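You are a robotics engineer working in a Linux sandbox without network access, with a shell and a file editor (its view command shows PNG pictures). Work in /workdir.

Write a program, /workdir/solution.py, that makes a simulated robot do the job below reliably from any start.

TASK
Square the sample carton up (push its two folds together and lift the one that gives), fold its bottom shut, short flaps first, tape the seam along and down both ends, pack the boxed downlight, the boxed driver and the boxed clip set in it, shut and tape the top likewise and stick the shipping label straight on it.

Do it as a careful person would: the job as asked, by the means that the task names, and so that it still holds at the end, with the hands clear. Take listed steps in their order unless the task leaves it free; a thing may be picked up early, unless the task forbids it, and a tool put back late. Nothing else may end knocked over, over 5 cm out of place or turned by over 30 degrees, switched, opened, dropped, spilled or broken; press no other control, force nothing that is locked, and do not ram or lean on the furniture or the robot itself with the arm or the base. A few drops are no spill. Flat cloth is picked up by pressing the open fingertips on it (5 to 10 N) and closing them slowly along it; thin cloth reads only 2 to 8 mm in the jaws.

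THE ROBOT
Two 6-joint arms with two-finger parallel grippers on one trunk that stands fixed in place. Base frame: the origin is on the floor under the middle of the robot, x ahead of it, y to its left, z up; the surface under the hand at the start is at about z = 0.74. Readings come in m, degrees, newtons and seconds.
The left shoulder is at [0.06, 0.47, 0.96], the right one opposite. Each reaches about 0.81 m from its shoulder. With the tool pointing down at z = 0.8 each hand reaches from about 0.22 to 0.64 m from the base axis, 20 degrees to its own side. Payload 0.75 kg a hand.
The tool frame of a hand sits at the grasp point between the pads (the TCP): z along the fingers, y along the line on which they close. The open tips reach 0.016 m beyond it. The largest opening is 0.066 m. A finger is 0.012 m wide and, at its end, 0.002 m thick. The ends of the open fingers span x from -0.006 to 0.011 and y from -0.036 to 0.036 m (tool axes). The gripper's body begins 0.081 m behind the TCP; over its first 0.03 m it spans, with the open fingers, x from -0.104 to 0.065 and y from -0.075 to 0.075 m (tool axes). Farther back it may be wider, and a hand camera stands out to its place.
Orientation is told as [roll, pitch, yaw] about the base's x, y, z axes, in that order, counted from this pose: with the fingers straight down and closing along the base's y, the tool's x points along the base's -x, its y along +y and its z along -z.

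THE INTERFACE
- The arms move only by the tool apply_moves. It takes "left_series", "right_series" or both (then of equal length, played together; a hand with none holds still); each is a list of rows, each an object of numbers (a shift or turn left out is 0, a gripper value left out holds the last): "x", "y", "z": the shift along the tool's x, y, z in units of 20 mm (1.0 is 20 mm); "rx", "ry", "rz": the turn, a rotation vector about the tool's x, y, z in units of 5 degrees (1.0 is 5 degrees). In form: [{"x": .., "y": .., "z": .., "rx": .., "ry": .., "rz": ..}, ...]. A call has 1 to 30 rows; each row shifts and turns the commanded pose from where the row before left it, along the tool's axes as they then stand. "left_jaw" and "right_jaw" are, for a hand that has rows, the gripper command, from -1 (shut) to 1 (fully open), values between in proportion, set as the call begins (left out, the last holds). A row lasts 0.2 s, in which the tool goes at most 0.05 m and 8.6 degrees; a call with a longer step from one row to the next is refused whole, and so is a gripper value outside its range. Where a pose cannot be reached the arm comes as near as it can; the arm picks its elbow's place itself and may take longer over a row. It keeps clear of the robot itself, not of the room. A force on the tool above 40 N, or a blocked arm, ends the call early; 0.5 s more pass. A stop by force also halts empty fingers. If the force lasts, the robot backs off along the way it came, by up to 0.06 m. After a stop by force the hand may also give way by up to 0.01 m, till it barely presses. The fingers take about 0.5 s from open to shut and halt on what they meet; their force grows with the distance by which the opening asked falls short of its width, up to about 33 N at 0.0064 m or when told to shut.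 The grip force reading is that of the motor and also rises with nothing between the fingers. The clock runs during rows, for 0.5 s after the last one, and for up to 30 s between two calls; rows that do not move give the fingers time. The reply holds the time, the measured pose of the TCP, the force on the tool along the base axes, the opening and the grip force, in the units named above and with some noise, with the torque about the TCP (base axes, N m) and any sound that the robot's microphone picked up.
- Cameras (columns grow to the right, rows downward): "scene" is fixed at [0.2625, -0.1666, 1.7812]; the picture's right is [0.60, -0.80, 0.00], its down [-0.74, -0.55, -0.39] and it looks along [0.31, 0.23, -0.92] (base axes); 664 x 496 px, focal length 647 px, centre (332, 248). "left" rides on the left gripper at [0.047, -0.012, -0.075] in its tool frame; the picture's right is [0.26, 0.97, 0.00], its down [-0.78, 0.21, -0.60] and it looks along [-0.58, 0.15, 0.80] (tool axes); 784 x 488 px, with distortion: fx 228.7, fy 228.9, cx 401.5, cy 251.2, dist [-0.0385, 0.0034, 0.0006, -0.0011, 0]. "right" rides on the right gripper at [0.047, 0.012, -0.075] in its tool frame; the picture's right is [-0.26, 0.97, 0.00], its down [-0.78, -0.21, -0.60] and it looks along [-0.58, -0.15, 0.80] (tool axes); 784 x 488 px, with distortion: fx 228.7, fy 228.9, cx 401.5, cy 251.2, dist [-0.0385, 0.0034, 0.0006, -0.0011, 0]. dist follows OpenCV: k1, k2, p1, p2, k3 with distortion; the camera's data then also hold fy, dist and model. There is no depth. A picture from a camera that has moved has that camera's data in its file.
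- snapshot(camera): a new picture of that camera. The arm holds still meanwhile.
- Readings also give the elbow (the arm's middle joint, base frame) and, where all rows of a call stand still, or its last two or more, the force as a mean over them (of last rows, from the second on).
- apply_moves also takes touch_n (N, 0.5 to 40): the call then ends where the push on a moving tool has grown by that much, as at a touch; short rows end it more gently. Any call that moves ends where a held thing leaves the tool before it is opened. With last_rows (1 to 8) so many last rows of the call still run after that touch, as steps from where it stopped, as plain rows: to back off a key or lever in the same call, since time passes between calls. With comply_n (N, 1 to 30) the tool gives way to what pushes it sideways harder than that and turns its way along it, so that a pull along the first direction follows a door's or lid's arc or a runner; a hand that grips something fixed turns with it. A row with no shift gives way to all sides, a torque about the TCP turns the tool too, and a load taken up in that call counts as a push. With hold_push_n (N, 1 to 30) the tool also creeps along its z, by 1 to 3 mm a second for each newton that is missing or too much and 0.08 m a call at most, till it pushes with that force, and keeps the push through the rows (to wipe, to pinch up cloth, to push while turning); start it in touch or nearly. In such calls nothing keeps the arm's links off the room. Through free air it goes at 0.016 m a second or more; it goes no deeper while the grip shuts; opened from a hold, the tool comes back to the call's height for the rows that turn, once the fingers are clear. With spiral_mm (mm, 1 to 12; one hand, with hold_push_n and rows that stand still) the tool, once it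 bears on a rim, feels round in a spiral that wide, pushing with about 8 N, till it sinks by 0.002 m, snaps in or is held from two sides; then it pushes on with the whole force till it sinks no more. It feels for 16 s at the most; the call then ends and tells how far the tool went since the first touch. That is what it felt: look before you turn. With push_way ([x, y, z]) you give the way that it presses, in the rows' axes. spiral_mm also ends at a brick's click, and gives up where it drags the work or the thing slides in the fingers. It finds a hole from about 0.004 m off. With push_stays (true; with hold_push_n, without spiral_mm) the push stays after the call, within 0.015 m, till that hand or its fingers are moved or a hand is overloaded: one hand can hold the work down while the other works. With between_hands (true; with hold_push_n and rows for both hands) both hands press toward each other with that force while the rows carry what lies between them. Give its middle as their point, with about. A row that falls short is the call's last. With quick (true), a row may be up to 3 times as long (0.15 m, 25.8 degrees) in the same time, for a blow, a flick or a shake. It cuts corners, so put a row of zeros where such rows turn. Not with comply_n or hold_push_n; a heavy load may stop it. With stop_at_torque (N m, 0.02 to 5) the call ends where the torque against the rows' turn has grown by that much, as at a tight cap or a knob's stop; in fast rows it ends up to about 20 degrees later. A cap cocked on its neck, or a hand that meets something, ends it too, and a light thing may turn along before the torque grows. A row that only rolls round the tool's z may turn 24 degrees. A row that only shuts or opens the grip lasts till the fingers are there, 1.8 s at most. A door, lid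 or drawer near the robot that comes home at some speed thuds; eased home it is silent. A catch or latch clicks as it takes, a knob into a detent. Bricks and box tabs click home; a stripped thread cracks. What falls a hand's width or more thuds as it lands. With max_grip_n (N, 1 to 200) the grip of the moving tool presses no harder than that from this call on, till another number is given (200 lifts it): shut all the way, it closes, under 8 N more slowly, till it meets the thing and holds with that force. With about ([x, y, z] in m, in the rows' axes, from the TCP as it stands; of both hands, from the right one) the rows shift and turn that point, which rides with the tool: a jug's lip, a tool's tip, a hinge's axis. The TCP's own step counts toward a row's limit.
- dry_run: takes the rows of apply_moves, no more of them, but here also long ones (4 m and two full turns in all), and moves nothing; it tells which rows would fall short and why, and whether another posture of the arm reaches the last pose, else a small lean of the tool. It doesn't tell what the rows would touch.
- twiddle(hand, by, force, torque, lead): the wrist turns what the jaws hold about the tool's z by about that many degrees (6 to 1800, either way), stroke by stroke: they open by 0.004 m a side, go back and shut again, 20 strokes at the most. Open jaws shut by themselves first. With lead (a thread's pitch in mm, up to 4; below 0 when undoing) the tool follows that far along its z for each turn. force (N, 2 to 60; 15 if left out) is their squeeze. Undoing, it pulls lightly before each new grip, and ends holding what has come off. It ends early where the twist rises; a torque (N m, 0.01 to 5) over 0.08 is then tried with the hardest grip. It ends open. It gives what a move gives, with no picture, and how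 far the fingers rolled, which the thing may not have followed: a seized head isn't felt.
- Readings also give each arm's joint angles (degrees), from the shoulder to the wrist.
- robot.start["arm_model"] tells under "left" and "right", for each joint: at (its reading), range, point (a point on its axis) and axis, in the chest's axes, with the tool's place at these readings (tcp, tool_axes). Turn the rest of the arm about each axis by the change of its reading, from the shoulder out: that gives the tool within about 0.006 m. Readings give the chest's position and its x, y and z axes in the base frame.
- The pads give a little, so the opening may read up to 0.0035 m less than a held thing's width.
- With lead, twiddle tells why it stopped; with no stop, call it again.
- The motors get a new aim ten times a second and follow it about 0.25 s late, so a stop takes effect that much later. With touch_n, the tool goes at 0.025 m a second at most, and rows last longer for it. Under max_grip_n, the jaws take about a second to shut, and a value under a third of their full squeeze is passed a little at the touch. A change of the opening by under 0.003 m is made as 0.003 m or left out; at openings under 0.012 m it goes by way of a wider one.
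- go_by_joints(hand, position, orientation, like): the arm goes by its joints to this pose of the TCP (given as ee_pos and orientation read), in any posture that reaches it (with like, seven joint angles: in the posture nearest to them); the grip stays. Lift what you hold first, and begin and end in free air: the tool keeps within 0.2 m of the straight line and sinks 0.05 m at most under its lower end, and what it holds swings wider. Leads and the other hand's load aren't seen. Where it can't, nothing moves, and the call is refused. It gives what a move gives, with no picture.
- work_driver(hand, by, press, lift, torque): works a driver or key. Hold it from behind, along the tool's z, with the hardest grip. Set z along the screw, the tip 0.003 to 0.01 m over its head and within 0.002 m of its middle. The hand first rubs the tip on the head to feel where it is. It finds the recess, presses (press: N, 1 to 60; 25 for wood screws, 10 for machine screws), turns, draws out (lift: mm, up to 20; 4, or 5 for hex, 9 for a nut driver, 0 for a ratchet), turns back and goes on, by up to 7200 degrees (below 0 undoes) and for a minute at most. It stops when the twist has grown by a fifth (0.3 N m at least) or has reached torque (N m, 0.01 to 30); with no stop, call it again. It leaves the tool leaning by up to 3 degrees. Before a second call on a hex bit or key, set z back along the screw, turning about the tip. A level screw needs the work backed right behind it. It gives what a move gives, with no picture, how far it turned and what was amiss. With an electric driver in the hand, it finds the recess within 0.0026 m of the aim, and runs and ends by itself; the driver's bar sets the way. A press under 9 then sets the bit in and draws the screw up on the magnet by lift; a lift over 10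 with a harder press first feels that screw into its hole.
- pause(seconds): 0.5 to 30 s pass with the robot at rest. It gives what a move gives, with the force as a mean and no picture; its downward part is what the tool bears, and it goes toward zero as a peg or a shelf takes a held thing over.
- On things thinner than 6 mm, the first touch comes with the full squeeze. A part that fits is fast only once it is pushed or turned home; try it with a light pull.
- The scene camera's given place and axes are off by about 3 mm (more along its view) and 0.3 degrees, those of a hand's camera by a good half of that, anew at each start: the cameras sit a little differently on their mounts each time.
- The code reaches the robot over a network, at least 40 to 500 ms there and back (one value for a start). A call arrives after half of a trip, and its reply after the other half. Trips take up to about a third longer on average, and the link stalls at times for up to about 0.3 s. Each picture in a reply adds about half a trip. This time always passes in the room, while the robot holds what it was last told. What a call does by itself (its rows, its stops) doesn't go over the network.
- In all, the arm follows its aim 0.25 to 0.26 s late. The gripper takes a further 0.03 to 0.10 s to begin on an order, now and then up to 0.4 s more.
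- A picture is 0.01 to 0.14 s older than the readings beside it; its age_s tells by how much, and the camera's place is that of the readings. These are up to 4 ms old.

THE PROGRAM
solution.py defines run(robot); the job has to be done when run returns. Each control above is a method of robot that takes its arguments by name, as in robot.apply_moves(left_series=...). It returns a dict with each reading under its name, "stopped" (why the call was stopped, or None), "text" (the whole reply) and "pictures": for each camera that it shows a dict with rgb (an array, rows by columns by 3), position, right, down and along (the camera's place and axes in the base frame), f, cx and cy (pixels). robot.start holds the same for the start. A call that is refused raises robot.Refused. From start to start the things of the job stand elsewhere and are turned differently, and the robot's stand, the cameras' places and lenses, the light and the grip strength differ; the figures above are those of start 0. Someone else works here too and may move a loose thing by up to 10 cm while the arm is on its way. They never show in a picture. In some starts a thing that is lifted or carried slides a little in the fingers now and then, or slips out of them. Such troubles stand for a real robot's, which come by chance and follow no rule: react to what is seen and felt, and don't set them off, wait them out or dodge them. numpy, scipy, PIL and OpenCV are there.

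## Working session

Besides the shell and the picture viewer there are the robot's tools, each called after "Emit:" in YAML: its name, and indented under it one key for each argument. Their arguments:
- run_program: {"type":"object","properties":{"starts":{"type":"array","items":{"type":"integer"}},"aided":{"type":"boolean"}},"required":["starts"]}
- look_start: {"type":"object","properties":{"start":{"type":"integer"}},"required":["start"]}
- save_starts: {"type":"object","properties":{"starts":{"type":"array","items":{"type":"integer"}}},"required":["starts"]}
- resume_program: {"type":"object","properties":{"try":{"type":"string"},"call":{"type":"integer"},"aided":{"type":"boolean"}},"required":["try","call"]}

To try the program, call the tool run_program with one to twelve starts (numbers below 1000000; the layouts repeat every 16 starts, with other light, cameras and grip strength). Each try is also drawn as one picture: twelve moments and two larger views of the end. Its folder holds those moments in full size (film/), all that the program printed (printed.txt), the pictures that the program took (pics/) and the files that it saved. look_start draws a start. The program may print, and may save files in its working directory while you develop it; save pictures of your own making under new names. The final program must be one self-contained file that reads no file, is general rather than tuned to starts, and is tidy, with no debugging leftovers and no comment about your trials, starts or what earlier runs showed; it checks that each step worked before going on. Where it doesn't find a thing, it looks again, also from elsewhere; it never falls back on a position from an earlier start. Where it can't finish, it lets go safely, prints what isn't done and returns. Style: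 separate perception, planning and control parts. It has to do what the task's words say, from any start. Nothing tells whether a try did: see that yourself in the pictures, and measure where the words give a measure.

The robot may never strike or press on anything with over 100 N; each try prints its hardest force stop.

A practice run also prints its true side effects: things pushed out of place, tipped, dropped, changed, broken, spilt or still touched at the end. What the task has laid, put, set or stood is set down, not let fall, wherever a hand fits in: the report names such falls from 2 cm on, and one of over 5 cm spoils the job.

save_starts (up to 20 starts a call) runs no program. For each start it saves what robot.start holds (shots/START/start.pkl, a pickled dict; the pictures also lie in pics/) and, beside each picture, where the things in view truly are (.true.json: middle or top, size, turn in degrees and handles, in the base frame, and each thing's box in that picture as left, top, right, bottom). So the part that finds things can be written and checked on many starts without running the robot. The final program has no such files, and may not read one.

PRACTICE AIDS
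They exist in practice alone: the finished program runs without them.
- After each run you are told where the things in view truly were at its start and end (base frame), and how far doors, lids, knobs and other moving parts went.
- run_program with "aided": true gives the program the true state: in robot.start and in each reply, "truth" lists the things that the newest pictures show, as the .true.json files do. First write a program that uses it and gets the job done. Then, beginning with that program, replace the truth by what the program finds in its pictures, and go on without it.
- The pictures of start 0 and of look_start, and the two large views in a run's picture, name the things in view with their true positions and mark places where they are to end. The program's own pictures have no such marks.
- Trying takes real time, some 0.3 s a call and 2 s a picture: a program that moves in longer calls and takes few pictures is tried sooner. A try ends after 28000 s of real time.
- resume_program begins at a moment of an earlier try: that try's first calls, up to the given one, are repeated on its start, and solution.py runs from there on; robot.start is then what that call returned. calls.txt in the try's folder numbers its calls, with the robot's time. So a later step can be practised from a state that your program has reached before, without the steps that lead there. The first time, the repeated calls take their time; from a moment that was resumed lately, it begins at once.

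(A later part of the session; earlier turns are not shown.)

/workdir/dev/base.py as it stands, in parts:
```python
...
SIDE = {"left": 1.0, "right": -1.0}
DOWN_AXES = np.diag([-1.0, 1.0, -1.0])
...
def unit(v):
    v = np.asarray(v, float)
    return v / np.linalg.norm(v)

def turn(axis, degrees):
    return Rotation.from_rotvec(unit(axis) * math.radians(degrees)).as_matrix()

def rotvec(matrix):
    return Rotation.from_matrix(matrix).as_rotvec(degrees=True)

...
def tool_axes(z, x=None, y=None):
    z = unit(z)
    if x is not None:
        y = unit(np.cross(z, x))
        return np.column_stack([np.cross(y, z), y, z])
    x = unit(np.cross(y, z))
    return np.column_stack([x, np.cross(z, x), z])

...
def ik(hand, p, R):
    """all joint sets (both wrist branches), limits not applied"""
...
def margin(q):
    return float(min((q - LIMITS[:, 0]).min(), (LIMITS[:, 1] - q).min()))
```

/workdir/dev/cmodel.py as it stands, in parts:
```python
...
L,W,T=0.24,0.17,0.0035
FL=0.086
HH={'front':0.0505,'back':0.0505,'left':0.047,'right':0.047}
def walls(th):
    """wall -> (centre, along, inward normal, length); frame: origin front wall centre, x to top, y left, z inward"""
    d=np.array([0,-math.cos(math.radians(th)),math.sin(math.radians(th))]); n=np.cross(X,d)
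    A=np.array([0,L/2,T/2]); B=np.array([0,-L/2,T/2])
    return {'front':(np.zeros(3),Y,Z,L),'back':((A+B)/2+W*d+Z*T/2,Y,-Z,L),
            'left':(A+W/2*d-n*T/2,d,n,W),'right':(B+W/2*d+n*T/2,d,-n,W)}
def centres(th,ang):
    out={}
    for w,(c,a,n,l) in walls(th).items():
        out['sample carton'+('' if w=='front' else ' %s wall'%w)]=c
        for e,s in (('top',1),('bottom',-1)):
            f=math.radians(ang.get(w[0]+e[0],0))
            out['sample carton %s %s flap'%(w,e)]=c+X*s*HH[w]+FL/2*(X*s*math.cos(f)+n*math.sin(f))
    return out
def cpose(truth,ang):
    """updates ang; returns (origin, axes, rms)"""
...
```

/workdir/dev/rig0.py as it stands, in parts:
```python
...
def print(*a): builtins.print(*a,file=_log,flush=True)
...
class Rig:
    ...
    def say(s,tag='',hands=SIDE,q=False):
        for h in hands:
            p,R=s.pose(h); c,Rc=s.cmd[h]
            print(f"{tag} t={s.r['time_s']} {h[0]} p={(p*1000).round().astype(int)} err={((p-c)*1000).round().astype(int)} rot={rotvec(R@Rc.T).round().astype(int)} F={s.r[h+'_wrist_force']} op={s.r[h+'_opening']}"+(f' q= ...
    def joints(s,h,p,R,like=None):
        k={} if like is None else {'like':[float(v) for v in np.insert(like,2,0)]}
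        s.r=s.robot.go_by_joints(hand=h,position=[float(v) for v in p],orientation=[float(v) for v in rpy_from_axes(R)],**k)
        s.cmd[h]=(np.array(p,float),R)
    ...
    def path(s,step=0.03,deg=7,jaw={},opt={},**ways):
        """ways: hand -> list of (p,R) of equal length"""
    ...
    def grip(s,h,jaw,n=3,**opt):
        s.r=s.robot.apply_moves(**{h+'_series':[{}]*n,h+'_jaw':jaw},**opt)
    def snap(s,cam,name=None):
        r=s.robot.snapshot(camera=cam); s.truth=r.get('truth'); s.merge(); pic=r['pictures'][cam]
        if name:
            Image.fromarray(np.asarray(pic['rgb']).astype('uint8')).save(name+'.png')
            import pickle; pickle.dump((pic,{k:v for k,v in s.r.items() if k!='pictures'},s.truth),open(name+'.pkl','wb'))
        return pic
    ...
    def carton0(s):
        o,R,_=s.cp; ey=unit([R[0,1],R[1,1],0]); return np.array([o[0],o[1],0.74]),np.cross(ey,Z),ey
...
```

View /workdir/pics/m.png

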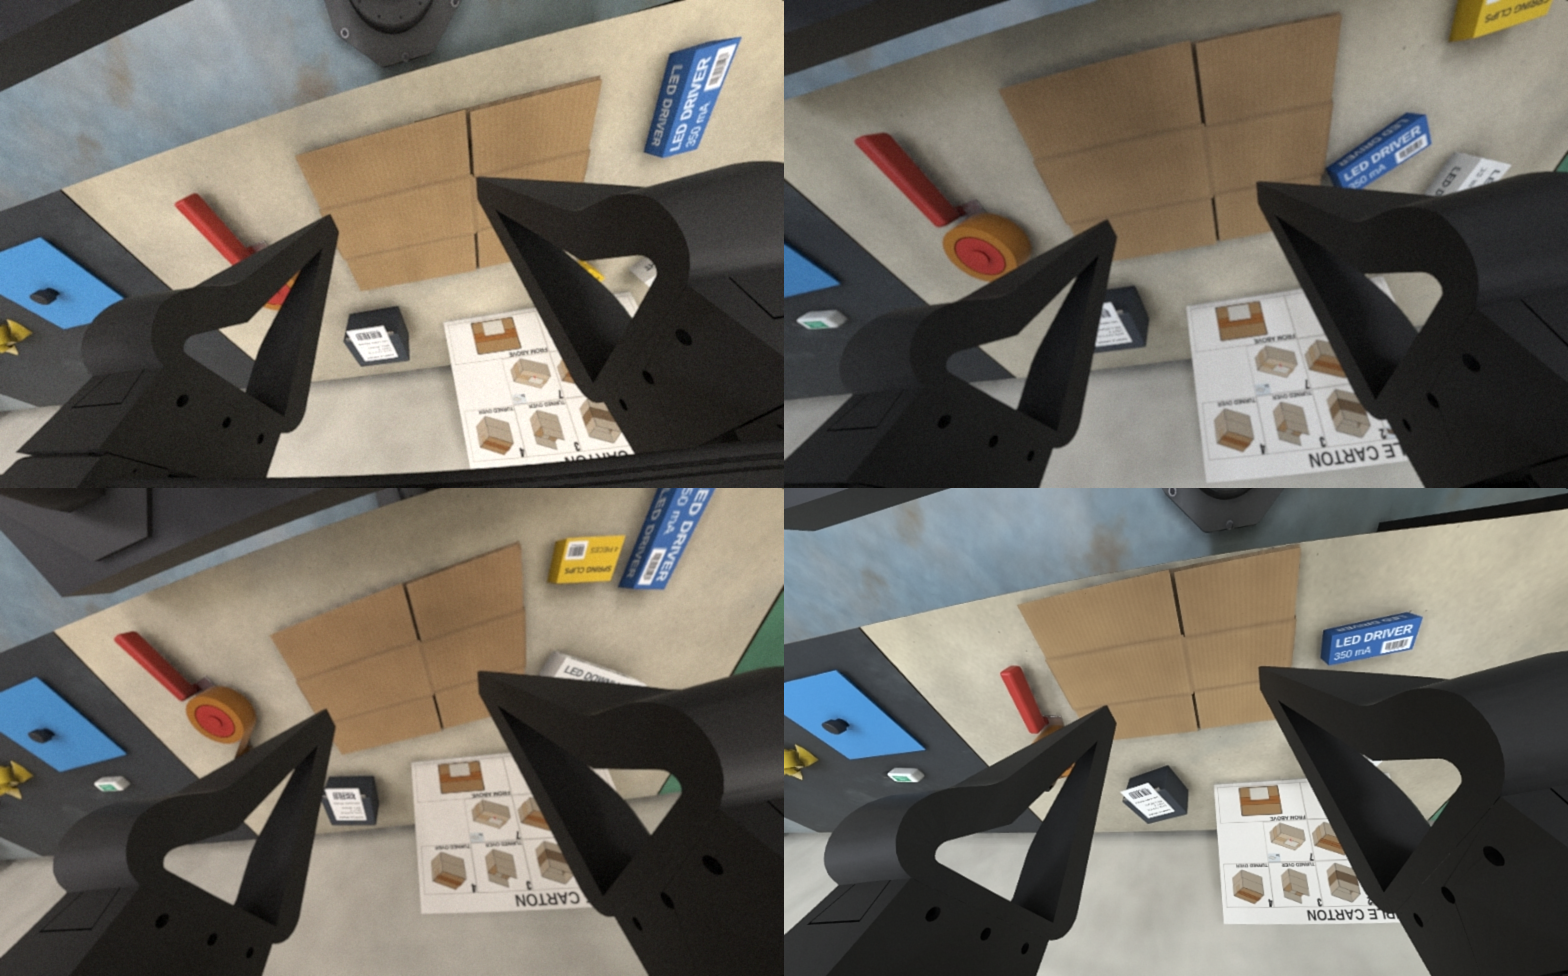

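```bash
cd /workdir; cp solution.py dev/exp/053.py; cat > solution.py <<'E'
import sys; sys.path.insert(0,'/workdir/dev')
from rig0 import *
@safe
def run(robot):
    g=Rig(robot); D=DOWN_AXES; rng=np.random.default_rng(1)
    o,ex,ey=g.carton0(); c=o-ey*0.085
    import pickle; pickle.dump(robot.start,open('start.pkl','wb'))
    for h in ('left','right'):
        s=SIDE[h]; other='right' if h=='left' else 'left'
        g.joints(other,np.array([0.30,-s*0.50,1.12]),D,like=[5,-20,100,0,90,5])
        poses=[]
        while len(poses)<30:
            p=np.array([rng.uniform(0.25,0.48),c[1]+s*rng.uniform(-0.05,0.36),rng.uniform(0.93,1.1)])
            z=unit(unit(c-p)+rng.normal(0,0.15,3)); R=tool_axes(z,x=-X)@turn(Z,rng.uniform(-180,180))
            if p[0]-0.2*z[0]>0.5 or p[0]-0.2*z[0]<0.2: continue
            qs=[q for q in ik(h,p,R) if margin(q)>8 and abs(q[4])>12]
            if qs: poses.append((p,R,qs[rng.integers(len(qs))]))
        for i,k in enumerate(list(range(30))+[3,7,11,15]):
            p,R,q=poses[k]
            try: g.joints(h,p,R,like=q)
            except robot.Refused as e: print(h,i,'refused',e); continue
            g.grip(h,-1 if i%2 else 1,3)
            g.snap(h,'%s%02d'%(h[0],i)); g.say('%d'%i,[h],q=True)
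        g.joints(h,np.array([0.30,s*0.50,1.12]),D,like=[5,-20,100,0,90,5])
    g.snap('scene','scene')
E
```

```text
(no output)
```

Emit:
run_program:
  starts: [11,12,3]
  aided: true

```text
start 11: the program ran to its end; ended at 342 s after 209 calls; force stops 0; side effects: none; picture: runs/054_start11/film.png
truly, at the start (base frame, m): sample carton middle [0.378, 0.009, 0.742], turned -102.0 degrees; boxed downlight middle [0.495, 0.324, 0.761], turned -60.0 degrees; sample carton inside top [0.334, 0.018, 0.828], turned -102.0 degrees; boxed driver middle [0.305, 0.422, 0.756], turned 6.0 degrees; boxed clip set middle [0.321, 0.292, 0.755], turned -37.0 degrees; shipping label middle [0.66, -0.255, 0.815], turned -91.0 degrees; sample carton back wall middle [0.343, -0.158, 0.752], turned to 178.0 degrees (shut 90.0, open 0.0); sample carton back bottom flap middle [0.251, -0.138, 0.752], turned to 0.0 degrees (shut 90.0, open 0.0); sample carton left wall middle [0.385, 0.043, 0.749], turned to 2.0 degrees (shut 90.0, open 0.0); sample carton back top flap middle [0.434, -0.177, 0.752], turned to 0.0 degrees (shut 90.0, open 0.0); sample carton front bottom flap middle [0.286, 0.028, 0.742], turned to 0.0 degrees (shut 90.0, open 0.0); sample carton left bottom flap middle [0.297, 0.062, 0.749], turned to 0.0 degrees (shut 90.0, open 0.0); sample carton front top flap middle [0.469, -0.011, 0.742], turned to 0.0 degrees (shut 90.0, open 0.0); sample carton left top flap middle [0.473, 0.024, 0.749], turned to 0.0 degrees (shut 90.0, open 0.0); leaflet middle [0.727, 0.136, 0.873], turned -86.0 degrees; red tape gun middle [0.428, -0.428, 0.769], turned -16.0 degrees
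truly, at the end (base frame, m): boxed downlight middle [0.495, 0.324, 0.761], turned -60.0 degrees; sample carton inside top [0.334, 0.018, 0.828], turned -102.0 degrees; boxed driver middle [0.305, 0.422, 0.756], turned 6.0 degrees; boxed clip set middle [0.321, 0.292, 0.755], turned -37.0 degrees; shipping label middle [0.66, -0.255, 0.815], turned -91.0 degrees; red tape gun middle [0.428, -0.428, 0.769], turned -16.0 degrees
truly, parts that move: sample carton back wall turns from 90 (shut) to 0 (open) degrees: 178 at the start, 178 to 178 on the way, 178 at the end; sample carton back bottom flap turns from 90 (shut) to 0 (open) degrees: 0 at the start, 0 to 0 on the way, 0 at the end; sample carton left wall turns from 90 (shut) to 0 (open) degrees: 2 at the start, 2 to 2 on the way, 2 at the end; sample carton back top flap turns from 90 (shut) to 0 (open) degrees: 0 at the start, 0 to 0 on the way, 0 at the end; sample carton front bottom flap turns from 90 (shut) to 0 (open) degrees: 0 at the start, 0 to 0 on the way, 0 at the end; sample carton left bottom flap turns from 90 (shut) to 0 (open) degrees: 0 at the start, 0 to 0 on the way, 0 at the end; sample carton front top flap turns from 90 (shut) to 0 (open) degrees: 0 at the start, 0 to 0 on the way, 0 at the end; sample carton left top flap turns from 90 (shut) to 0 (open) degrees: 0 at the start, 0 to 0 on the way, 0 at the end
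/workdir/dev/cmodel.py:32: UserWarning: Optimal rotation is not uniquely or poorly defined for the given sets of vectors.
  R=Rotation.align_vectors(Q-Q.mean(0),P-P.mean(0))[0].as_matrix(); o=Q.mean(0)-R@P.mean(0)
/workdir/dev/cmodel.py:32: UserWarning: Optimal rotation is not uniquely or poorly defined for the given sets of vectors.
  R=Rotation.align_vectors(Q-Q.mean(0),P-P.mean(0))[0].as_matrix(); o=Q.mean(0)-R@P.mean(0)

start 12: the program ran to its end; ended at 377 s after 209 calls; force stops 0; side effects: none; picture: runs/054_start12/film.png
truly, at the start (base frame, m): sample carton middle [0.427, -0.102, 0.742], turned -88.0 degrees; boxed downlight middle [0.651, 0.137, 0.761], turned 67.0 degrees; sample carton inside top [0.382, -0.104, 0.828], turned -88.0 degrees; boxed driver middle [0.413, 0.124, 0.756], turned 97.0 degrees; boxed clip set middle [0.547, 0.334, 0.755], turned 90.0 degrees; shipping label middle [0.713, -0.28, 0.815], turned -70.0 degrees; sample carton left bottom flap middle [0.336, -0.07, 0.749], turned to 0.0 degrees (shut 90.0, open 0.0); sample carton front bottom flap middle [0.333, -0.106, 0.742], turned to 0.0 degrees (shut 90.0, open 0.0); sample carton left wall middle [0.425, -0.067, 0.749], turned to 2.0 degrees (shut 90.0, open 0.0); sample carton back bottom flap middle [0.339, -0.275, 0.752], turned to 0.0 degrees (shut 90.0, open 0.0); sample carton back wall middle [0.433, -0.272, 0.752], turned to 178.0 degrees (shut 90.0, open 0.0); sample carton left top flap middle [0.515, -0.064, 0.749], turned to 0.0 degrees (shut 90.0, open 0.0); sample carton front top flap middle [0.521, -0.099, 0.742], turned to 0.0 degrees (shut 90.0, open 0.0); sample carton back top flap middle [0.527, -0.269, 0.752], turned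 to 0.0 degrees (shut 90.0, open 0.0)
truly, at the end (base frame, m): sample carton middle [0.427, -0.102, 0.742], turned -88.0 degrees; boxed downlight middle [0.651, 0.137, 0.761], turned 67.0 degrees; sample carton inside top [0.382, -0.104, 0.828], turned -88.0 degrees; boxed driver middle [0.413, 0.124, 0.756], turned 97.0 degrees; boxed clip set middle [0.547, 0.334, 0.755], turned 90.0 degrees; shipping label middle [0.713, -0.28, 0.815], turned -70.0 degrees; sample carton right bottom flap middle [0.344, -0.31, 0.745], turned to -0.0 degrees (shut 90.0, open 0.0); sample carton back bottom flap middle [0.339, -0.275, 0.752], turned to 0.0 degrees (shut 90.0, open 0.0); red tape gun middle [0.54, -0.461, 0.769], turned -9.0 degrees
truly, parts that move: sample carton left bottom flap turns from 90 (shut) to 0 (open) degrees: 0 at the start, 0 to 0 on the way, 0 at the end; sample carton front bottom flap turns from 90 (shut) to 0 (open) degrees: 0 at the start, 0 to 0 on the way, 0 at the end; sample carton left wall turns from 90 (shut) to 0 (open) degrees: 2 at the start, 2 to 2 on the way, 2 at the end; sample carton back bottom flap turns from 90 (shut) to 0 (open) degrees: 0 at the start, 0 to 0 on the way, 0 at the end; sample carton back wall turns from 90 (shut) to 0 (open) degrees: 178 at the start, 178 to 178 on the way, 178 at the end; sample carton left top flap turns from 90 (shut) to 0 (open) degrees: 0 at the start, 0 to 0 on the way, 0 at the end; sample carton front top flap turns from 90 (shut) to 0 (open) degrees: 0 at the start, 0 to 0 on the way, 0 at the end; sample carton back top flap turns from 90 (shut) to 0 (open) degrees: 0 at the start, 0 to 0 on the way, 0 at the end

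start 3: the program ran to its end; ended at 380 s after 209 calls; force stops 0; side effects: none; picture: runs/054_start3/film.png
truly, at the start (base frame, m): sample carton middle [0.375, -0.019, 0.742], turned -90.0 degrees; boxed downlight middle [0.511, 0.307, 0.761], turned -18.0 degrees; sample carton inside top [0.33, -0.019, 0.828], turned -90.0 degrees; boxed driver middle [0.406, 0.17, 0.756], turned 120.0 degrees; boxed clip set middle [0.256, 0.273, 0.755], turned -83.0 degrees; shipping label middle [0.61, -0.304, 0.815], turned -90.0 degrees; sample carton back wall middle [0.375, -0.189, 0.752], turned to 178.0 degrees (shut 90.0, open 0.0); sample carton back bottom flap middle [0.281, -0.189, 0.752], turned to 0.0 degrees (shut 90.0, open 0.0); sample carton front bottom flap middle [0.281, -0.019, 0.742], turned to 0.0 degrees (shut 90.0, open 0.0); sample carton left wall middle [0.375, 0.016, 0.749], turned to 2.0 degrees (shut 90.0, open 0.0); sample carton left bottom flap middle [0.285, 0.016, 0.749], turned to 0.0 degrees (shut 90.0, open 0.0); sample carton back top flap middle [0.469, -0.189, 0.752], turned to 0.0 degrees (shut 90.0, open 0.0); sample carton front top flap middle [0.469, -0.019, 0.742], turned to 0.0 degrees (shut 90.0, open 0.0); sample carton left top flap middle [0.465, 0.016, 0.749], turned to 0.0 degrees (shut 90.0, open 0.0); red tape gun middle [0.399, -0.457, 0.769], turned 5.0 degrees; label feeder middle [0.636, -0.304, 0.777], turned -90.0 degrees
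truly, at the end (base frame, m): sample carton middle [0.375, -0.019, 0.742], turned -90.0 degrees; boxed downlight middle [0.511, 0.307, 0.761], turned -18.0 degrees; sample carton inside top [0.33, -0.019, 0.828], turned -90.0 degrees; boxed driver middle [0.406, 0.17, 0.756], turned 120.0 degrees; boxed clip set middle [0.256, 0.273, 0.755], turned -83.0 degrees; shipping label middle [0.61, -0.304, 0.815], turned -90.0 degrees; red tape gun middle [0.399, -0.457, 0.769], turned 5.0 degrees
truly, parts that move: sample carton back wall turns from 90 (shut) to 0 (open) degrees: 178 at the start, 178 to 178 on the way, 178 at the end; sample carton back bottom flap turns from 90 (shut) to 0 (open) degrees: 0 at the start, 0 to 0 on the way, 0 at the end; sample carton front bottom flap turns from 90 (shut) to 0 (open) degrees: 0 at the start, 0 to 0 on the way, 0 at the end; sample carton left wall turns from 90 (shut) to 0 (open) degrees: 2 at the start, 2 to 2 on the way, 2 at the end; sample carton left bottom flap turns from 90 (shut) to 0 (open) degrees: 0 at the start, 0 to 0 on the way, 0 at the end; sample carton back top flap turns from 90 (shut) to 0 (open) degrees: 0 at the start, 0 to 0 on the way, 0 at the end; sample carton front top flap turns from 90 (shut) to 0 (open) degrees: 0 at the start, 0 to 0 on the way, 0 at the end; sample carton left top flap turns from 90 (shut) to 0 (open) degrees: 0 at the start, 0 to 0 on the way, 0 at the end
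```

```bash
cd /workdir; cat > /tmp/a.py <<'E'
import sys; sys.path.insert(0,'/workdir/dev')
from boxpnp import *
import pickle,json,cv2
from PIL import Image
np.set_printoptions(suppress=True,linewidth=200,precision=2)
tiles=[]
for k in range(16):
    s=pickle.load(open(f'/workdir/shots/{k}/start.pkl','rb'))
    for h in ('scene','right'):
        p=s['pictures'][h]; im=cv2.GaussianBlur(np.asarray(p['rgb']).astype('f4'),(0,0),1.0)+4
        L=np.log(im); a=L[...,0]-L[...,1]; b=L[...,1]-L[...,2]; lum=im.mean(2)
        m=lum>60
        H=np.histogram2d(b[m],a[m],bins=(130,110),range=((-0.8,1.8),(-0.8,1.4)))[0]
        t=np.clip(np.log1p(H)*32,0,255).astype('u1')[::-1]; t=cv2.cvtColor(t,cv2.COLOR_GRAY2RGB); t[:,40,2]=120; t[130-40,:,2]=120
        tiles.append(cv2.resize(t,None,fx=1.7,fy=1.7))
Image.fromarray(np.vstack([np.hstack(tiles[i*8:i*8+8]) for i in range(4)])).save('pics/m.png')
E
python3 /tmp/a.py
```

```text
(no output)
```

View /workdir/pics/m.png

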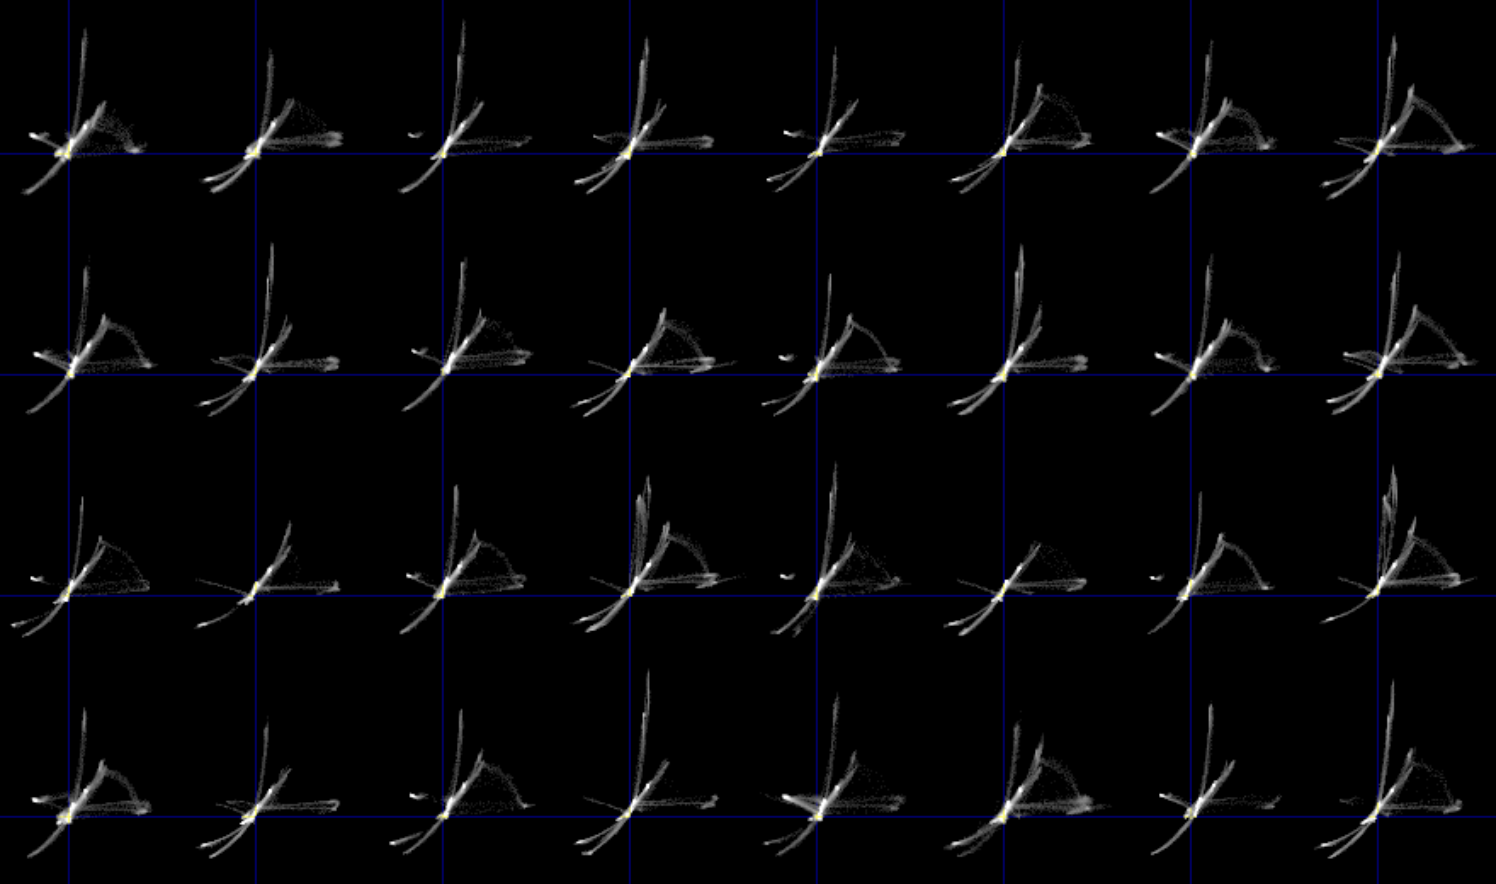

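```bash
cd /workdir; cat > /tmp/a.py <<'E'
import sys; sys.path.insert(0,'/workdir/dev')
from boxpnp import *
import pickle,json,cv2
np.set_printoptions(suppress=True,linewidth=200,precision=2)
rows={'scene':[],'right':[],'left':[]}
for k in range(16):
    s=pickle.load(open(f'/workdir/shots/{k}/start.pkl','rb'))
    for h in rows:
        p=s['pictures'][h]; im=cv2.GaussianBlur(np.asarray(p['rgb']).astype('f4'),(0,0),1.0)+4
        L=np.log(im); a=L[...,0]-L[...,1]; b=L[...,1]-L[...,2]; lum=im.mean(2)
        def med(m): return [np.median(a[m]),np.median(b[m]),np.median(lum[m])] if m.sum()>20 else [np.nan]*3
        rows[h].append(med((lum>80)&(a>0.17)&(a<0.42)&(b>0.25)&(b<0.6))+med((lum>110)&(a>-0.05)&(a<0.15)&(b>0.08)&(b<0.25))+med((lum>60)&(a>0.42)&(a<0.7)&(b>0.6))+med((lum>50)&(a>0.8))+med((lum>60)&(a<0.35)&(b>0.9))+med(lum<55))
for h,r in rows.items():
    r=np.array(r); print(h)
    for i,n in enumerate(('carton','table','tape','red','yellow','dark')): print('  ',n,np.nanmin(r[:,3*i:3*i+3],0),np.nanmax(r[:,3*i:3*i+3],0))
    print('   diff',np.nanmin(r[:,:3]-r[:,3:6],0),np.nanmax(r[:,:3]-r[:,3:6],0))
E
python3 /tmp/a.py; python3 - <<'E'
import sys; sys.path.insert(0,'/workdir/dev')
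from cam import *
import pickle
from PIL import Image
pic,_,tr=pickle.load(open('/workdir/runs/054_start11/r03.pkl','rb'))
ims=[Image.open('/workdir/runs/054_start11/%s.png'%n).resize((392,244)) for n in ('l00','l01','l02','l03','l04','l05','r00','r01','r02','r03','r04','r05')]
o=Image.new('RGB',(1568,732))
for i,im in enumerate(ims): o.paste(im,((i%4)*392,(i//4)*244))
o.save('/workdir/pics/m.png')
E
```

```text
scene
   carton [  0.17   0.3  103.34] [  0.28   0.37 134.6 ]
   table [  0.     0.11 146.82] [  0.11   0.18 178.24]
   tape [ 0.42  0.61 86.12] [  0.5    0.68 116.76]
   red [ 0.81  0.03 60.85] [  0.97   0.19 111.74]
   yellow [  0.12   1.05 135.1 ] [  0.24   1.2  171.71]
   dark [-0.04 -0.   40.52] [ 0.09  0.09 47.72]
   diff [  0.16   0.19 -52.73] [  0.17   0.2  -38.06]
right
   carton [ 0.17  0.28 97.91] [  0.24   0.36 141.05]
   table [  0.01   0.09 145.4 ] [  0.08   0.15 193.83]
   tape [ 0.42  0.61 78.15] [  0.45   0.79 109.73]
   red [ 0.9   0.08 64.54] [  0.96   0.19 106.1 ]
   yellow [  0.13   0.99 102.55] [  0.2    1.19 180.9 ]
   dark [-0.02  0.02 30.1 ] [ 0.07  0.12 41.42]
   diff [  0.15   0.18 -59.1 ] [  0.17   0.21 -41.46]
left
   carton [  0.19   0.3  105.82] [  0.26   0.38 137.67]
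   table [  0.     0.11 147.96] [  0.1    0.17 190.66]
   tape [ 0.43  0.61 62.6 ] [ 0.48  0.79 96.13]
   red [ 0.9   0.09 51.61] [  0.97   0.18 100.14]
   yellow [ 0.12  1.05 82.81] [  0.24   1.26 180.31]
   dark [-0.04  0.05 30.48] [ 0.09  0.14 42.84]
   diff [  0.14   0.18 -66.92] [  0.24   0.27 -40.53]
```

View /workdir/pics/m.png

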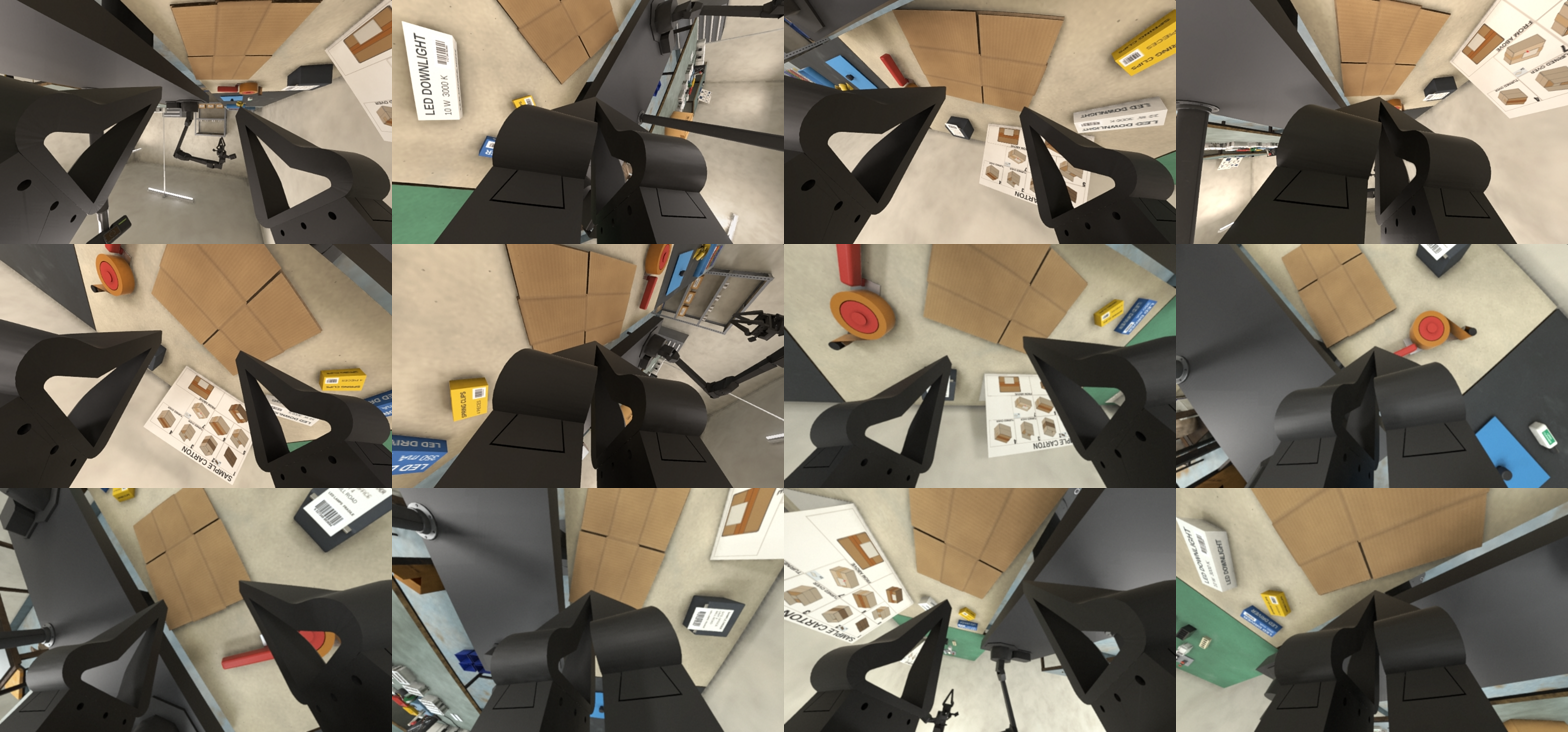

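```bash
cd /workdir; cat > dev/fitcore.py <<'E'
from base import *
import cv2, itertools
from scipy.optimize import least_squares
from scipy.ndimage import map_coordinates, uniform_filter1d

class Solids:
    """A set of blocks: centres, axes (as columns) and half sizes."""
    def __init__(self, blocks):
        self.centres, self.axes, self.halves = (np.array(v, float) for v in zip(*blocks))
    def blocks(self): return list(zip(self.centres, self.axes, self.halves))
    def points(self, which, local):
        return self.centres[which] + np.einsum("nij,nj->ni", self.axes[which], local * self.halves[which])
    def hits(self, eye, directions):
        """Distance along each ray to the first block, inf where it meets none."""
        o = np.einsum("bij,bi->bj", self.axes, eye - self.centres)
        d = np.einsum("bij,ni->nbj", self.axes, directions)
        d = np.where(np.abs(d) < 1e-12, 1e-12, d)
        a, b = (-self.halves - o) / d, (self.halves - o) / d
        near, far = np.minimum(a, b).max(2), np.maximum(a, b).min(2)
        return np.where((near < far) & (near > 0), near, np.inf).min(1)
    def outline(self, eye, spacing, gap):
        """Samples of the outline seen from eye; spacing and gap are angles in radians."""
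        which, local, outward = [], [], []
        for n, (c, A, h) in enumerate(self.blocks()):
            e = (eye - c) @ A
            for k in range(3):
                i, j = (k + 1) % 3, (k + 2) % 3
                count = int(2 * h[k] / (spacing * max(np.linalg.norm(e), 0.1)))
                for si, sj in itertools.product((-1, 1), repeat=2):
                    if count == 0 or (si * e[i] > h[i]) == (sj * e[j] > h[j]):
                        continue
                    u = np.zeros((count, 3)); u[:, i], u[:, j], u[:, k] = si, sj, (np.arange(count) + 0.5) / count * 2 - 1
                    out = np.cross(u[0] * h - e, np.eye(3)[k]); out = unit(out * np.sign(out[i] * si + out[j] * sj))
                    which += [n] * count; local.append(u); outward += [A @ out] * count
        if not which: return np.zeros(0, int), np.zeros((0, 3)), np.zeros((0, 3))
        which, local, outward = np.array(which), np.vstack(local), np.array(outward)
        rays = self.points(which, local) - eye; rays /= np.linalg.norm(rays, axis=1)[:, None]
        free = np.ones(len(which), bool)
        for k in (0.15, 1.0, 2.5):
            free &= np.isinf(self.hits(eye, rays + k * gap * outward))
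        return which[free], local[free], outward[free]

class View:
    def __init__(self, picture, tint=(0.05, 0.14)):
        self.rgb = np.asarray(picture["rgb"], np.float32)[..., :3]
        self.position = np.array(picture["position"], float)
        self.axes = Rotation.from_matrix(np.column_stack([picture[k] for k in ("right", "down", "along")])).as_matrix()
        self.f = np.array([picture["f"], picture.get("fy", picture["f"])]); self.c = np.array([picture["cx"], picture["cy"]])
        self.dist = np.array(picture.get("dist", [0.0] * 5), float)
        soft = cv2.GaussianBlur(self.rgb, (0, 0), 0.7) + 4
        log = np.log(soft)
        self.light = soft.mean(2)
        self.a, self.b = log[..., 0] - log[..., 1] - tint[0], log[..., 1] - log[..., 2] - tint[1]
    def project(self, points, shift=None):
        position, axes = self.position, self.axes
        if shift is not None:
            position, axes = position + shift[:3], Rotation.from_rotvec(shift[3:]).as_matrix() @ axes
        p = (np.atleast_2d(points) - position) @ axes
        x, y = (p[:, :2] / np.maximum(p[:, 2:], 0.4 * np.linalg.norm(p, axis=1)[:, None])).T
        k1, k2, p1, p2, k3 = self.dist; r = x * x + y * y; s = 1 + r * (k1 + r * (k2 + r * k3))
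        uv = np.column_stack([x * s + 2 * p1 * x * y + p2 * (r + 2 * x * x), y * s + p1 * (r + 2 * y * y) + 2 * p2 * x * y])
        return uv * self.f + self.c - 0.5
    def sees(self, points, border=3):
        p = (np.atleast_2d(points) - self.position) @ self.axes; uv = self.project(points)
        return (p[:, 2] > 0.42 * np.linalg.norm(p, axis=1)) & (uv > border).all(1) & (uv < np.array(self.light.shape[::-1]) - 1 - border).all(1)
    def move(self, shift):
        self.position, self.axes = self.position + shift[:3], Rotation.from_rotvec(shift[3:]).as_matrix() @ self.axes
    def card(self):
        along = (0.16 * self.a + 0.19 * self.b) / 0.0617
        across = (0.19 * self.a - 0.16 * self.b) / 0.248
        share = np.clip(along, 0, 1) * np.clip(2 - np.abs(across) / (0.05 + 0.02 * np.abs(along)), 0, 1)
        known = np.clip((self.light - 60) / 20, 0, 1)
        return share, np.maximum(known, np.clip((self.light - 35) / 15, 0, 1) * (share > 0.8))

def find_edges(view, layer, solids, reach, spacing=7):
    """For samples of the outline, where the picture's layer really ends."""
    share, known = layer
    which, local, outward = solids.outline(view.position, spacing / view.f[0], 1.5 / view.f[0])
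    points = solids.points(which, local); keep = view.sees(points)
    which, local, outward, points = which[keep], local[keep], outward[keep], points[keep]
    uv = view.project(points)
    tangent = view.project(points + 1e-4 * np.cross(outward, points - view.position)) - uv
    normal = tangent[:, ::-1] * [1, -1]; normal /= np.linalg.norm(normal, axis=1)[:, None]
    normal *= np.sign(((view.project(points + 1e-4 * outward) - uv) * normal).sum(1))[:, None]
    w = 4; steps = np.arange(-reach - w, reach + w + 1)
    at = (uv[:, None] + steps[None, :, None] * normal[:, None])[..., ::-1].transpose(2, 0, 1)
    s, k = (map_coordinates(im, at, order=1) for im in (share, known))
    total = np.cumsum(np.pad((2 * s - 1) * k, ((0, 0), (1, 0))), 1)
    mid = np.arange(w, len(steps) - w)
    score = (total[:, mid] - total[:, mid - w] - total[:, mid + w + 1] + total[:, mid + 1]) / (2 * w)
    best = np.argmax(score - 0.15 * np.abs(steps[mid]) / reach, 1); n = np.arange(len(best))
    window = s[n[:, None], mid[best][:, None] + np.arange(-w, w + 1)]
    hi, lo = window[:, :2].mean(1), window[:, -2:].mean(1)
    found = steps[mid[best]] - w + 0.5 + np.clip((window[:, 1:-1] - lo[:, None]) / np.maximum(hi - lo, 0.1)[:, None], -0.2, 1.2).sum(1)
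    good = (score[n, best] > 0.5) & (k[n[:, None], mid[best][:, None] + np.arange(-w, w + 1)].min(1) > 0.3)
    return which[good], local[good], normal[good], (uv + found[:, None] * normal)[good], int((k[:, [reach, reach + 2 * w]].min(1) > 0.5).sum())

def draw(view, solids, edges=None, scale=1):
    im = cv2.resize(view.rgb.astype("u1"), None, fx=scale, fy=scale, interpolation=cv2.INTER_CUBIC)
    which, local, _ = solids.outline(view.position, 3 / view.f[0], 1.5 / view.f[0]); P = solids.points(which, local)
    for u in view.project(P[view.sees(P)]): im[int((u[1] + .5) * scale), int((u[0] + .5) * scale)] = (0, 0, 255); cv2.circle(im, (int((u[0] + .5) * scale), int((u[1] + .5) * scale)), 1, (0, 0, 255), -1)
    if edges is not None:
        for u in edges[3]: cv2.circle(im, (int((u[0] + .5) * scale), int((u[1] + .5) * scale)), 1, (0, 255, 0), -1)
    return im
E
cat > dev/ident.py <<'E'
import sys; sys.path.insert(0,'/workdir/dev')
from fitcore import *
import cmodel,pickle,json,glob
from PIL import Image
def carton(o,R,th,ang,FL=0.085,e=0.0):
    out=[]
    for w,(c,a,n,l) in cmodel.walls(th).items():
        out.append((o+R@c,R@np.column_stack([X,a,n]),[0.0505,l/2+e,0.00175]))
        for s,k in ((1,'t'),(-1,'b')):
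            f=math.radians(ang.get(w[0]+k,0)); d=X*s*math.cos(f)+n*math.sin(f)
            out.append((o+R@(c+X*s*cmodel.HH[w]+FL/2*d),R@np.column_stack([d,a,np.cross(d,a)]),[FL/2,l/2-0.0015,0.00175]))
    return Solids(out)
def camera_fit(v,S,reaches=(40,25,12,6,4,4)):
    layer=v.card(); p0,A0=v.position.copy(),v.axes.copy()
    for reach in reaches:
        E=find_edges(v,layer,S,reach)
        if len(E[0])<20: return None
        P=S.points(E[0],E[1]); sig=0.4 if reach<7 else reach/8
        def res(x):
            d=np.r_[(v.position+x[:3]-p0)/0.015,rotvec(Rotation.from_rotvec(x[3:]).as_matrix()@v.axes@A0.T)/5]
            return np.r_[((v.project(P,x)-E[3])*E[2]).sum(1)/sig,d*(1 if reach<7 else 2)]
        s=least_squares(res,np.zeros(6),loss='cauchy',x_scale=0.01); v.move(s.x)
    r=s.fun[:-6]*sig
    return E,np.median(np.abs(r)),np.linalg.inv(s.jac.T@s.jac),(np.abs(r)<1).sum(),r
if __name__=='__main__':
    np.set_printoptions(suppress=True,linewidth=200,precision=1)
    for k in sys.argv[1:]:
        run='/workdir/runs/054_start'+k; st=pickle.load(open(run+'/start.pkl','rb')); ang={}; o,R,_=cmodel.cpose(st['truth'],ang)
        S=carton(o,R,2,{}); out=[]; ims=[]
        for f in sorted(glob.glob(run+'/[lr]??.pkl')):
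            pic,r,tr=pickle.load(open(f,'rb')); v=View(pic); a,b=v.a,v.b; m=(v.light>80)&(np.abs(a-.16)<.08)&(np.abs(b-.19)<.08)
            v=View(pic,(0.05+np.median(a[m])-0.16,0.14+np.median(b[m])-0.19)); p0,A0=v.position.copy(),v.axes.copy()
            F=camera_fit(v,S)
            if F is None: continue
            out.append(dict(name=f[-7:-4],r=r,p0=p0,A0=A0,p=v.position,A=v.axes,cov=F[2],med=F[1],n=F[3],tot=F[0][4]))
            if len(ims)<6: ims.append(draw(v,S,F[0])[:350])
        pickle.dump(out,open(run+'/ident.pkl','wb'))
        print(k,len(out),'med',np.median([d['med'] for d in out]),[d['n'] for d in out],np.array([np.sqrt(np.diag(d['cov']))*[1e3,1e3,1e3,573,573,573] for d in out]).max(1))
        Image.fromarray(np.vstack([np.hstack(ims[i:i+2]) for i in (0,2,4)])).save('/workdir/pics/m.png')
E
time python3 dev/ident.py 3 12 11
```

```text
3 68 med 0.1371992454966157 [np.int64(76), np.int64(46), np.int64(74), np.int64(75), np.int64(72), np.int64(62), np.int64(72), np.int64(68), np.int64(70), np.int64(70), np.int64(85), np.int64(57), np.int64(71), np.int64(71), np.int64(59), np.int64(66), np.int64(75), np.int64(59), np.int64(70), np.int64(68), np.int64(67), np.int64(59), np.int64(76), np.int64(73), np.int64(73), np.int64(47), np.int64(63), np.int64(57), np.int64(59), np.int64(64), np.int64(86), np.int64(68), np.int64(67), np.int64(68), np.int64(81), np.int64(51), np.int64(61), np.int64(65), np.int64(63), np.int64(66), np.int64(80), np.int64(48), np.int64(63), np.int64(60), np.int64(59), np.int64(67), np.int64(74), np.int64(52), np.int64(79), np.int64(69), np.int64(88), np.int64(71), np.int64(75), np.int64(64), np.int64(63), np.int64(57), np.int64(46), np.int64(58), np.int64(68), np.int64(53), np.int64(59), np.int64(82), np.int64(58), np.int64(58), np.int64(80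), np.int64(48), np.int64(63), np.int64(71)] [ 2.   6.   2.7  2.5  2.1  3.   2.3  2.8  5.8  2.4  4.  12.6  3.9  2.   4.6  2.9  2.1  7.9  2.2  5.3  2.4  5.4  2.1  2.   3.5 18.2  1.8  4.8  6.9  6.5  3.3  2.9  4.6  3.   3.   1.5  2.4  6.7  3.8
  2.4  3.9  5.8  2.6  2.2  2.8  3.   1.6  3.   2.2  2.6  2.1  5.9  4.   2.6  3.4  2.3  8.1  2.3  2.1  2.8 21.3  4.6  3.   2.9  4.2  4.6  2.9  2.7]
12 68 med 0.11839790464587417 [np.int64(65), np.int64(43), np.int64(72), np.int64(69), np.int64(60), np.int64(53), np.int64(68), np.int64(69), np.int64(67), np.int64(65), np.int64(76), np.int64(74), np.int64(71), np.int64(73), np.int64(75), np.int64(66), np.int64(75), np.int64(69), np.int64(72), np.int64(61), np.int64(66), np.int64(56), np.int64(84), np.int64(68), np.int64(88), np.int64(71), np.int64(70), np.int64(80), np.int64(81), np.int64(47), np.int64(90), np.int64(70), np.int64(91), np.int64(67), np.int64(72), np.int64(65), np.int64(97), np.int64(64), np.int64(94), np.int64(31), np.int64(58), np.int64(64), np.int64(76), np.int64(72), np.int64(70), np.int64(83), np.int64(53), np.int64(65), np.int64(74), np.int64(66), np.int64(91), np.int64(69), np.int64(66), np.int64(61), np.int64(78), np.int64(54), np.int64(66), np.int64(80), np.int64(70), np.int64(70), np.int64(66), np.int64(77), np.int64(59), np.int64(61), np.int64(76), np.int64(65), np.int64(93), np.int64(65)] [ 3.2  5.5  2.6  3.1  2.3 11.3  4.2  3.7  3.   5.7  2.8  3.5  3.7  3.2  2.6  3.8  3.1  3.   6.1  3.7  2.3  3.3  4.9  2.5  4.9  3.  13.2  2.3  4.4  4.1  2.7  3.5  3.6  3.7  2.2  3.   1.   3.2  4.4
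 23.  10.6  2.6  1.9 10.6  1.8  4.7  3.4  3.3  2.7  2.2  2.4  1.9  2.2  4.3  3.1  4.7  2.2  1.9  1.7  7.6  3.   1.7  3.   3.8  1.8  2.6  2.3  2.1]
11 68 med 0.12298988674718633 [np.int64(69), np.int64(35), np.int64(62), np.int64(78), np.int64(72), np.int64(58), np.int64(77), np.int64(61), np.int64(71), np.int64(57), np.int64(67), np.int64(61), np.int64(78), np.int64(51), np.int64(81), np.int64(55), np.int64(81), np.int64(63), np.int64(80), np.int64(64), np.int64(70), np.int64(61), np.int64(79), np.int64(54), np.int64(76), np.int64(68), np.int64(63), np.int64(49), np.int64(69), np.int64(62), np.int64(77), np.int64(59), np.int64(69), np.int64(54), np.int64(67), np.int64(63), np.int64(75), np.int64(51), np.int64(75), np.int64(62), np.int64(76), np.int64(78), np.int64(59), np.int64(62), np.int64(75), np.int64(64), np.int64(67), np.int64(70), np.int64(73), np.int64(57), np.int64(66), np.int64(79), np.int64(51), np.int64(77), np.int64(70), np.int64(80), np.int64(53), np.int64(43), np.int64(76), np.int64(68), np.int64(57), np.int64(71), np.int64(59), np.int64(59), np.int64(64), np.int64(78), np.int64(67), np.int64(58)] [ 2.9 12.3  1.8  2.4  2.2  3.1  1.3  5.5  2.1  2.6  3.9  3.2  2.8  9.2  2.7  3.   2.8  3.1  2.9  4.   3.6  2.6  2.  19.1  3.5  6.3  3.8  2.8  3.7  3.9  2.7  4.7  3.4  3.2  4.3  5.2  2.4 17.4  1.9
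  7.6  2.7  2.   8.4  3.9  2.   3.2  2.3  1.8  2.7  8.8  2.9  2.2  5.9  3.   2.2  3.   9.7  9.7  2.3  2.7 18.6  1.9  2.4  2.2  5.2  2.   2.6 10.9]
real	0m24.301s
user	0m21.827s
sys	0m0.388s
```

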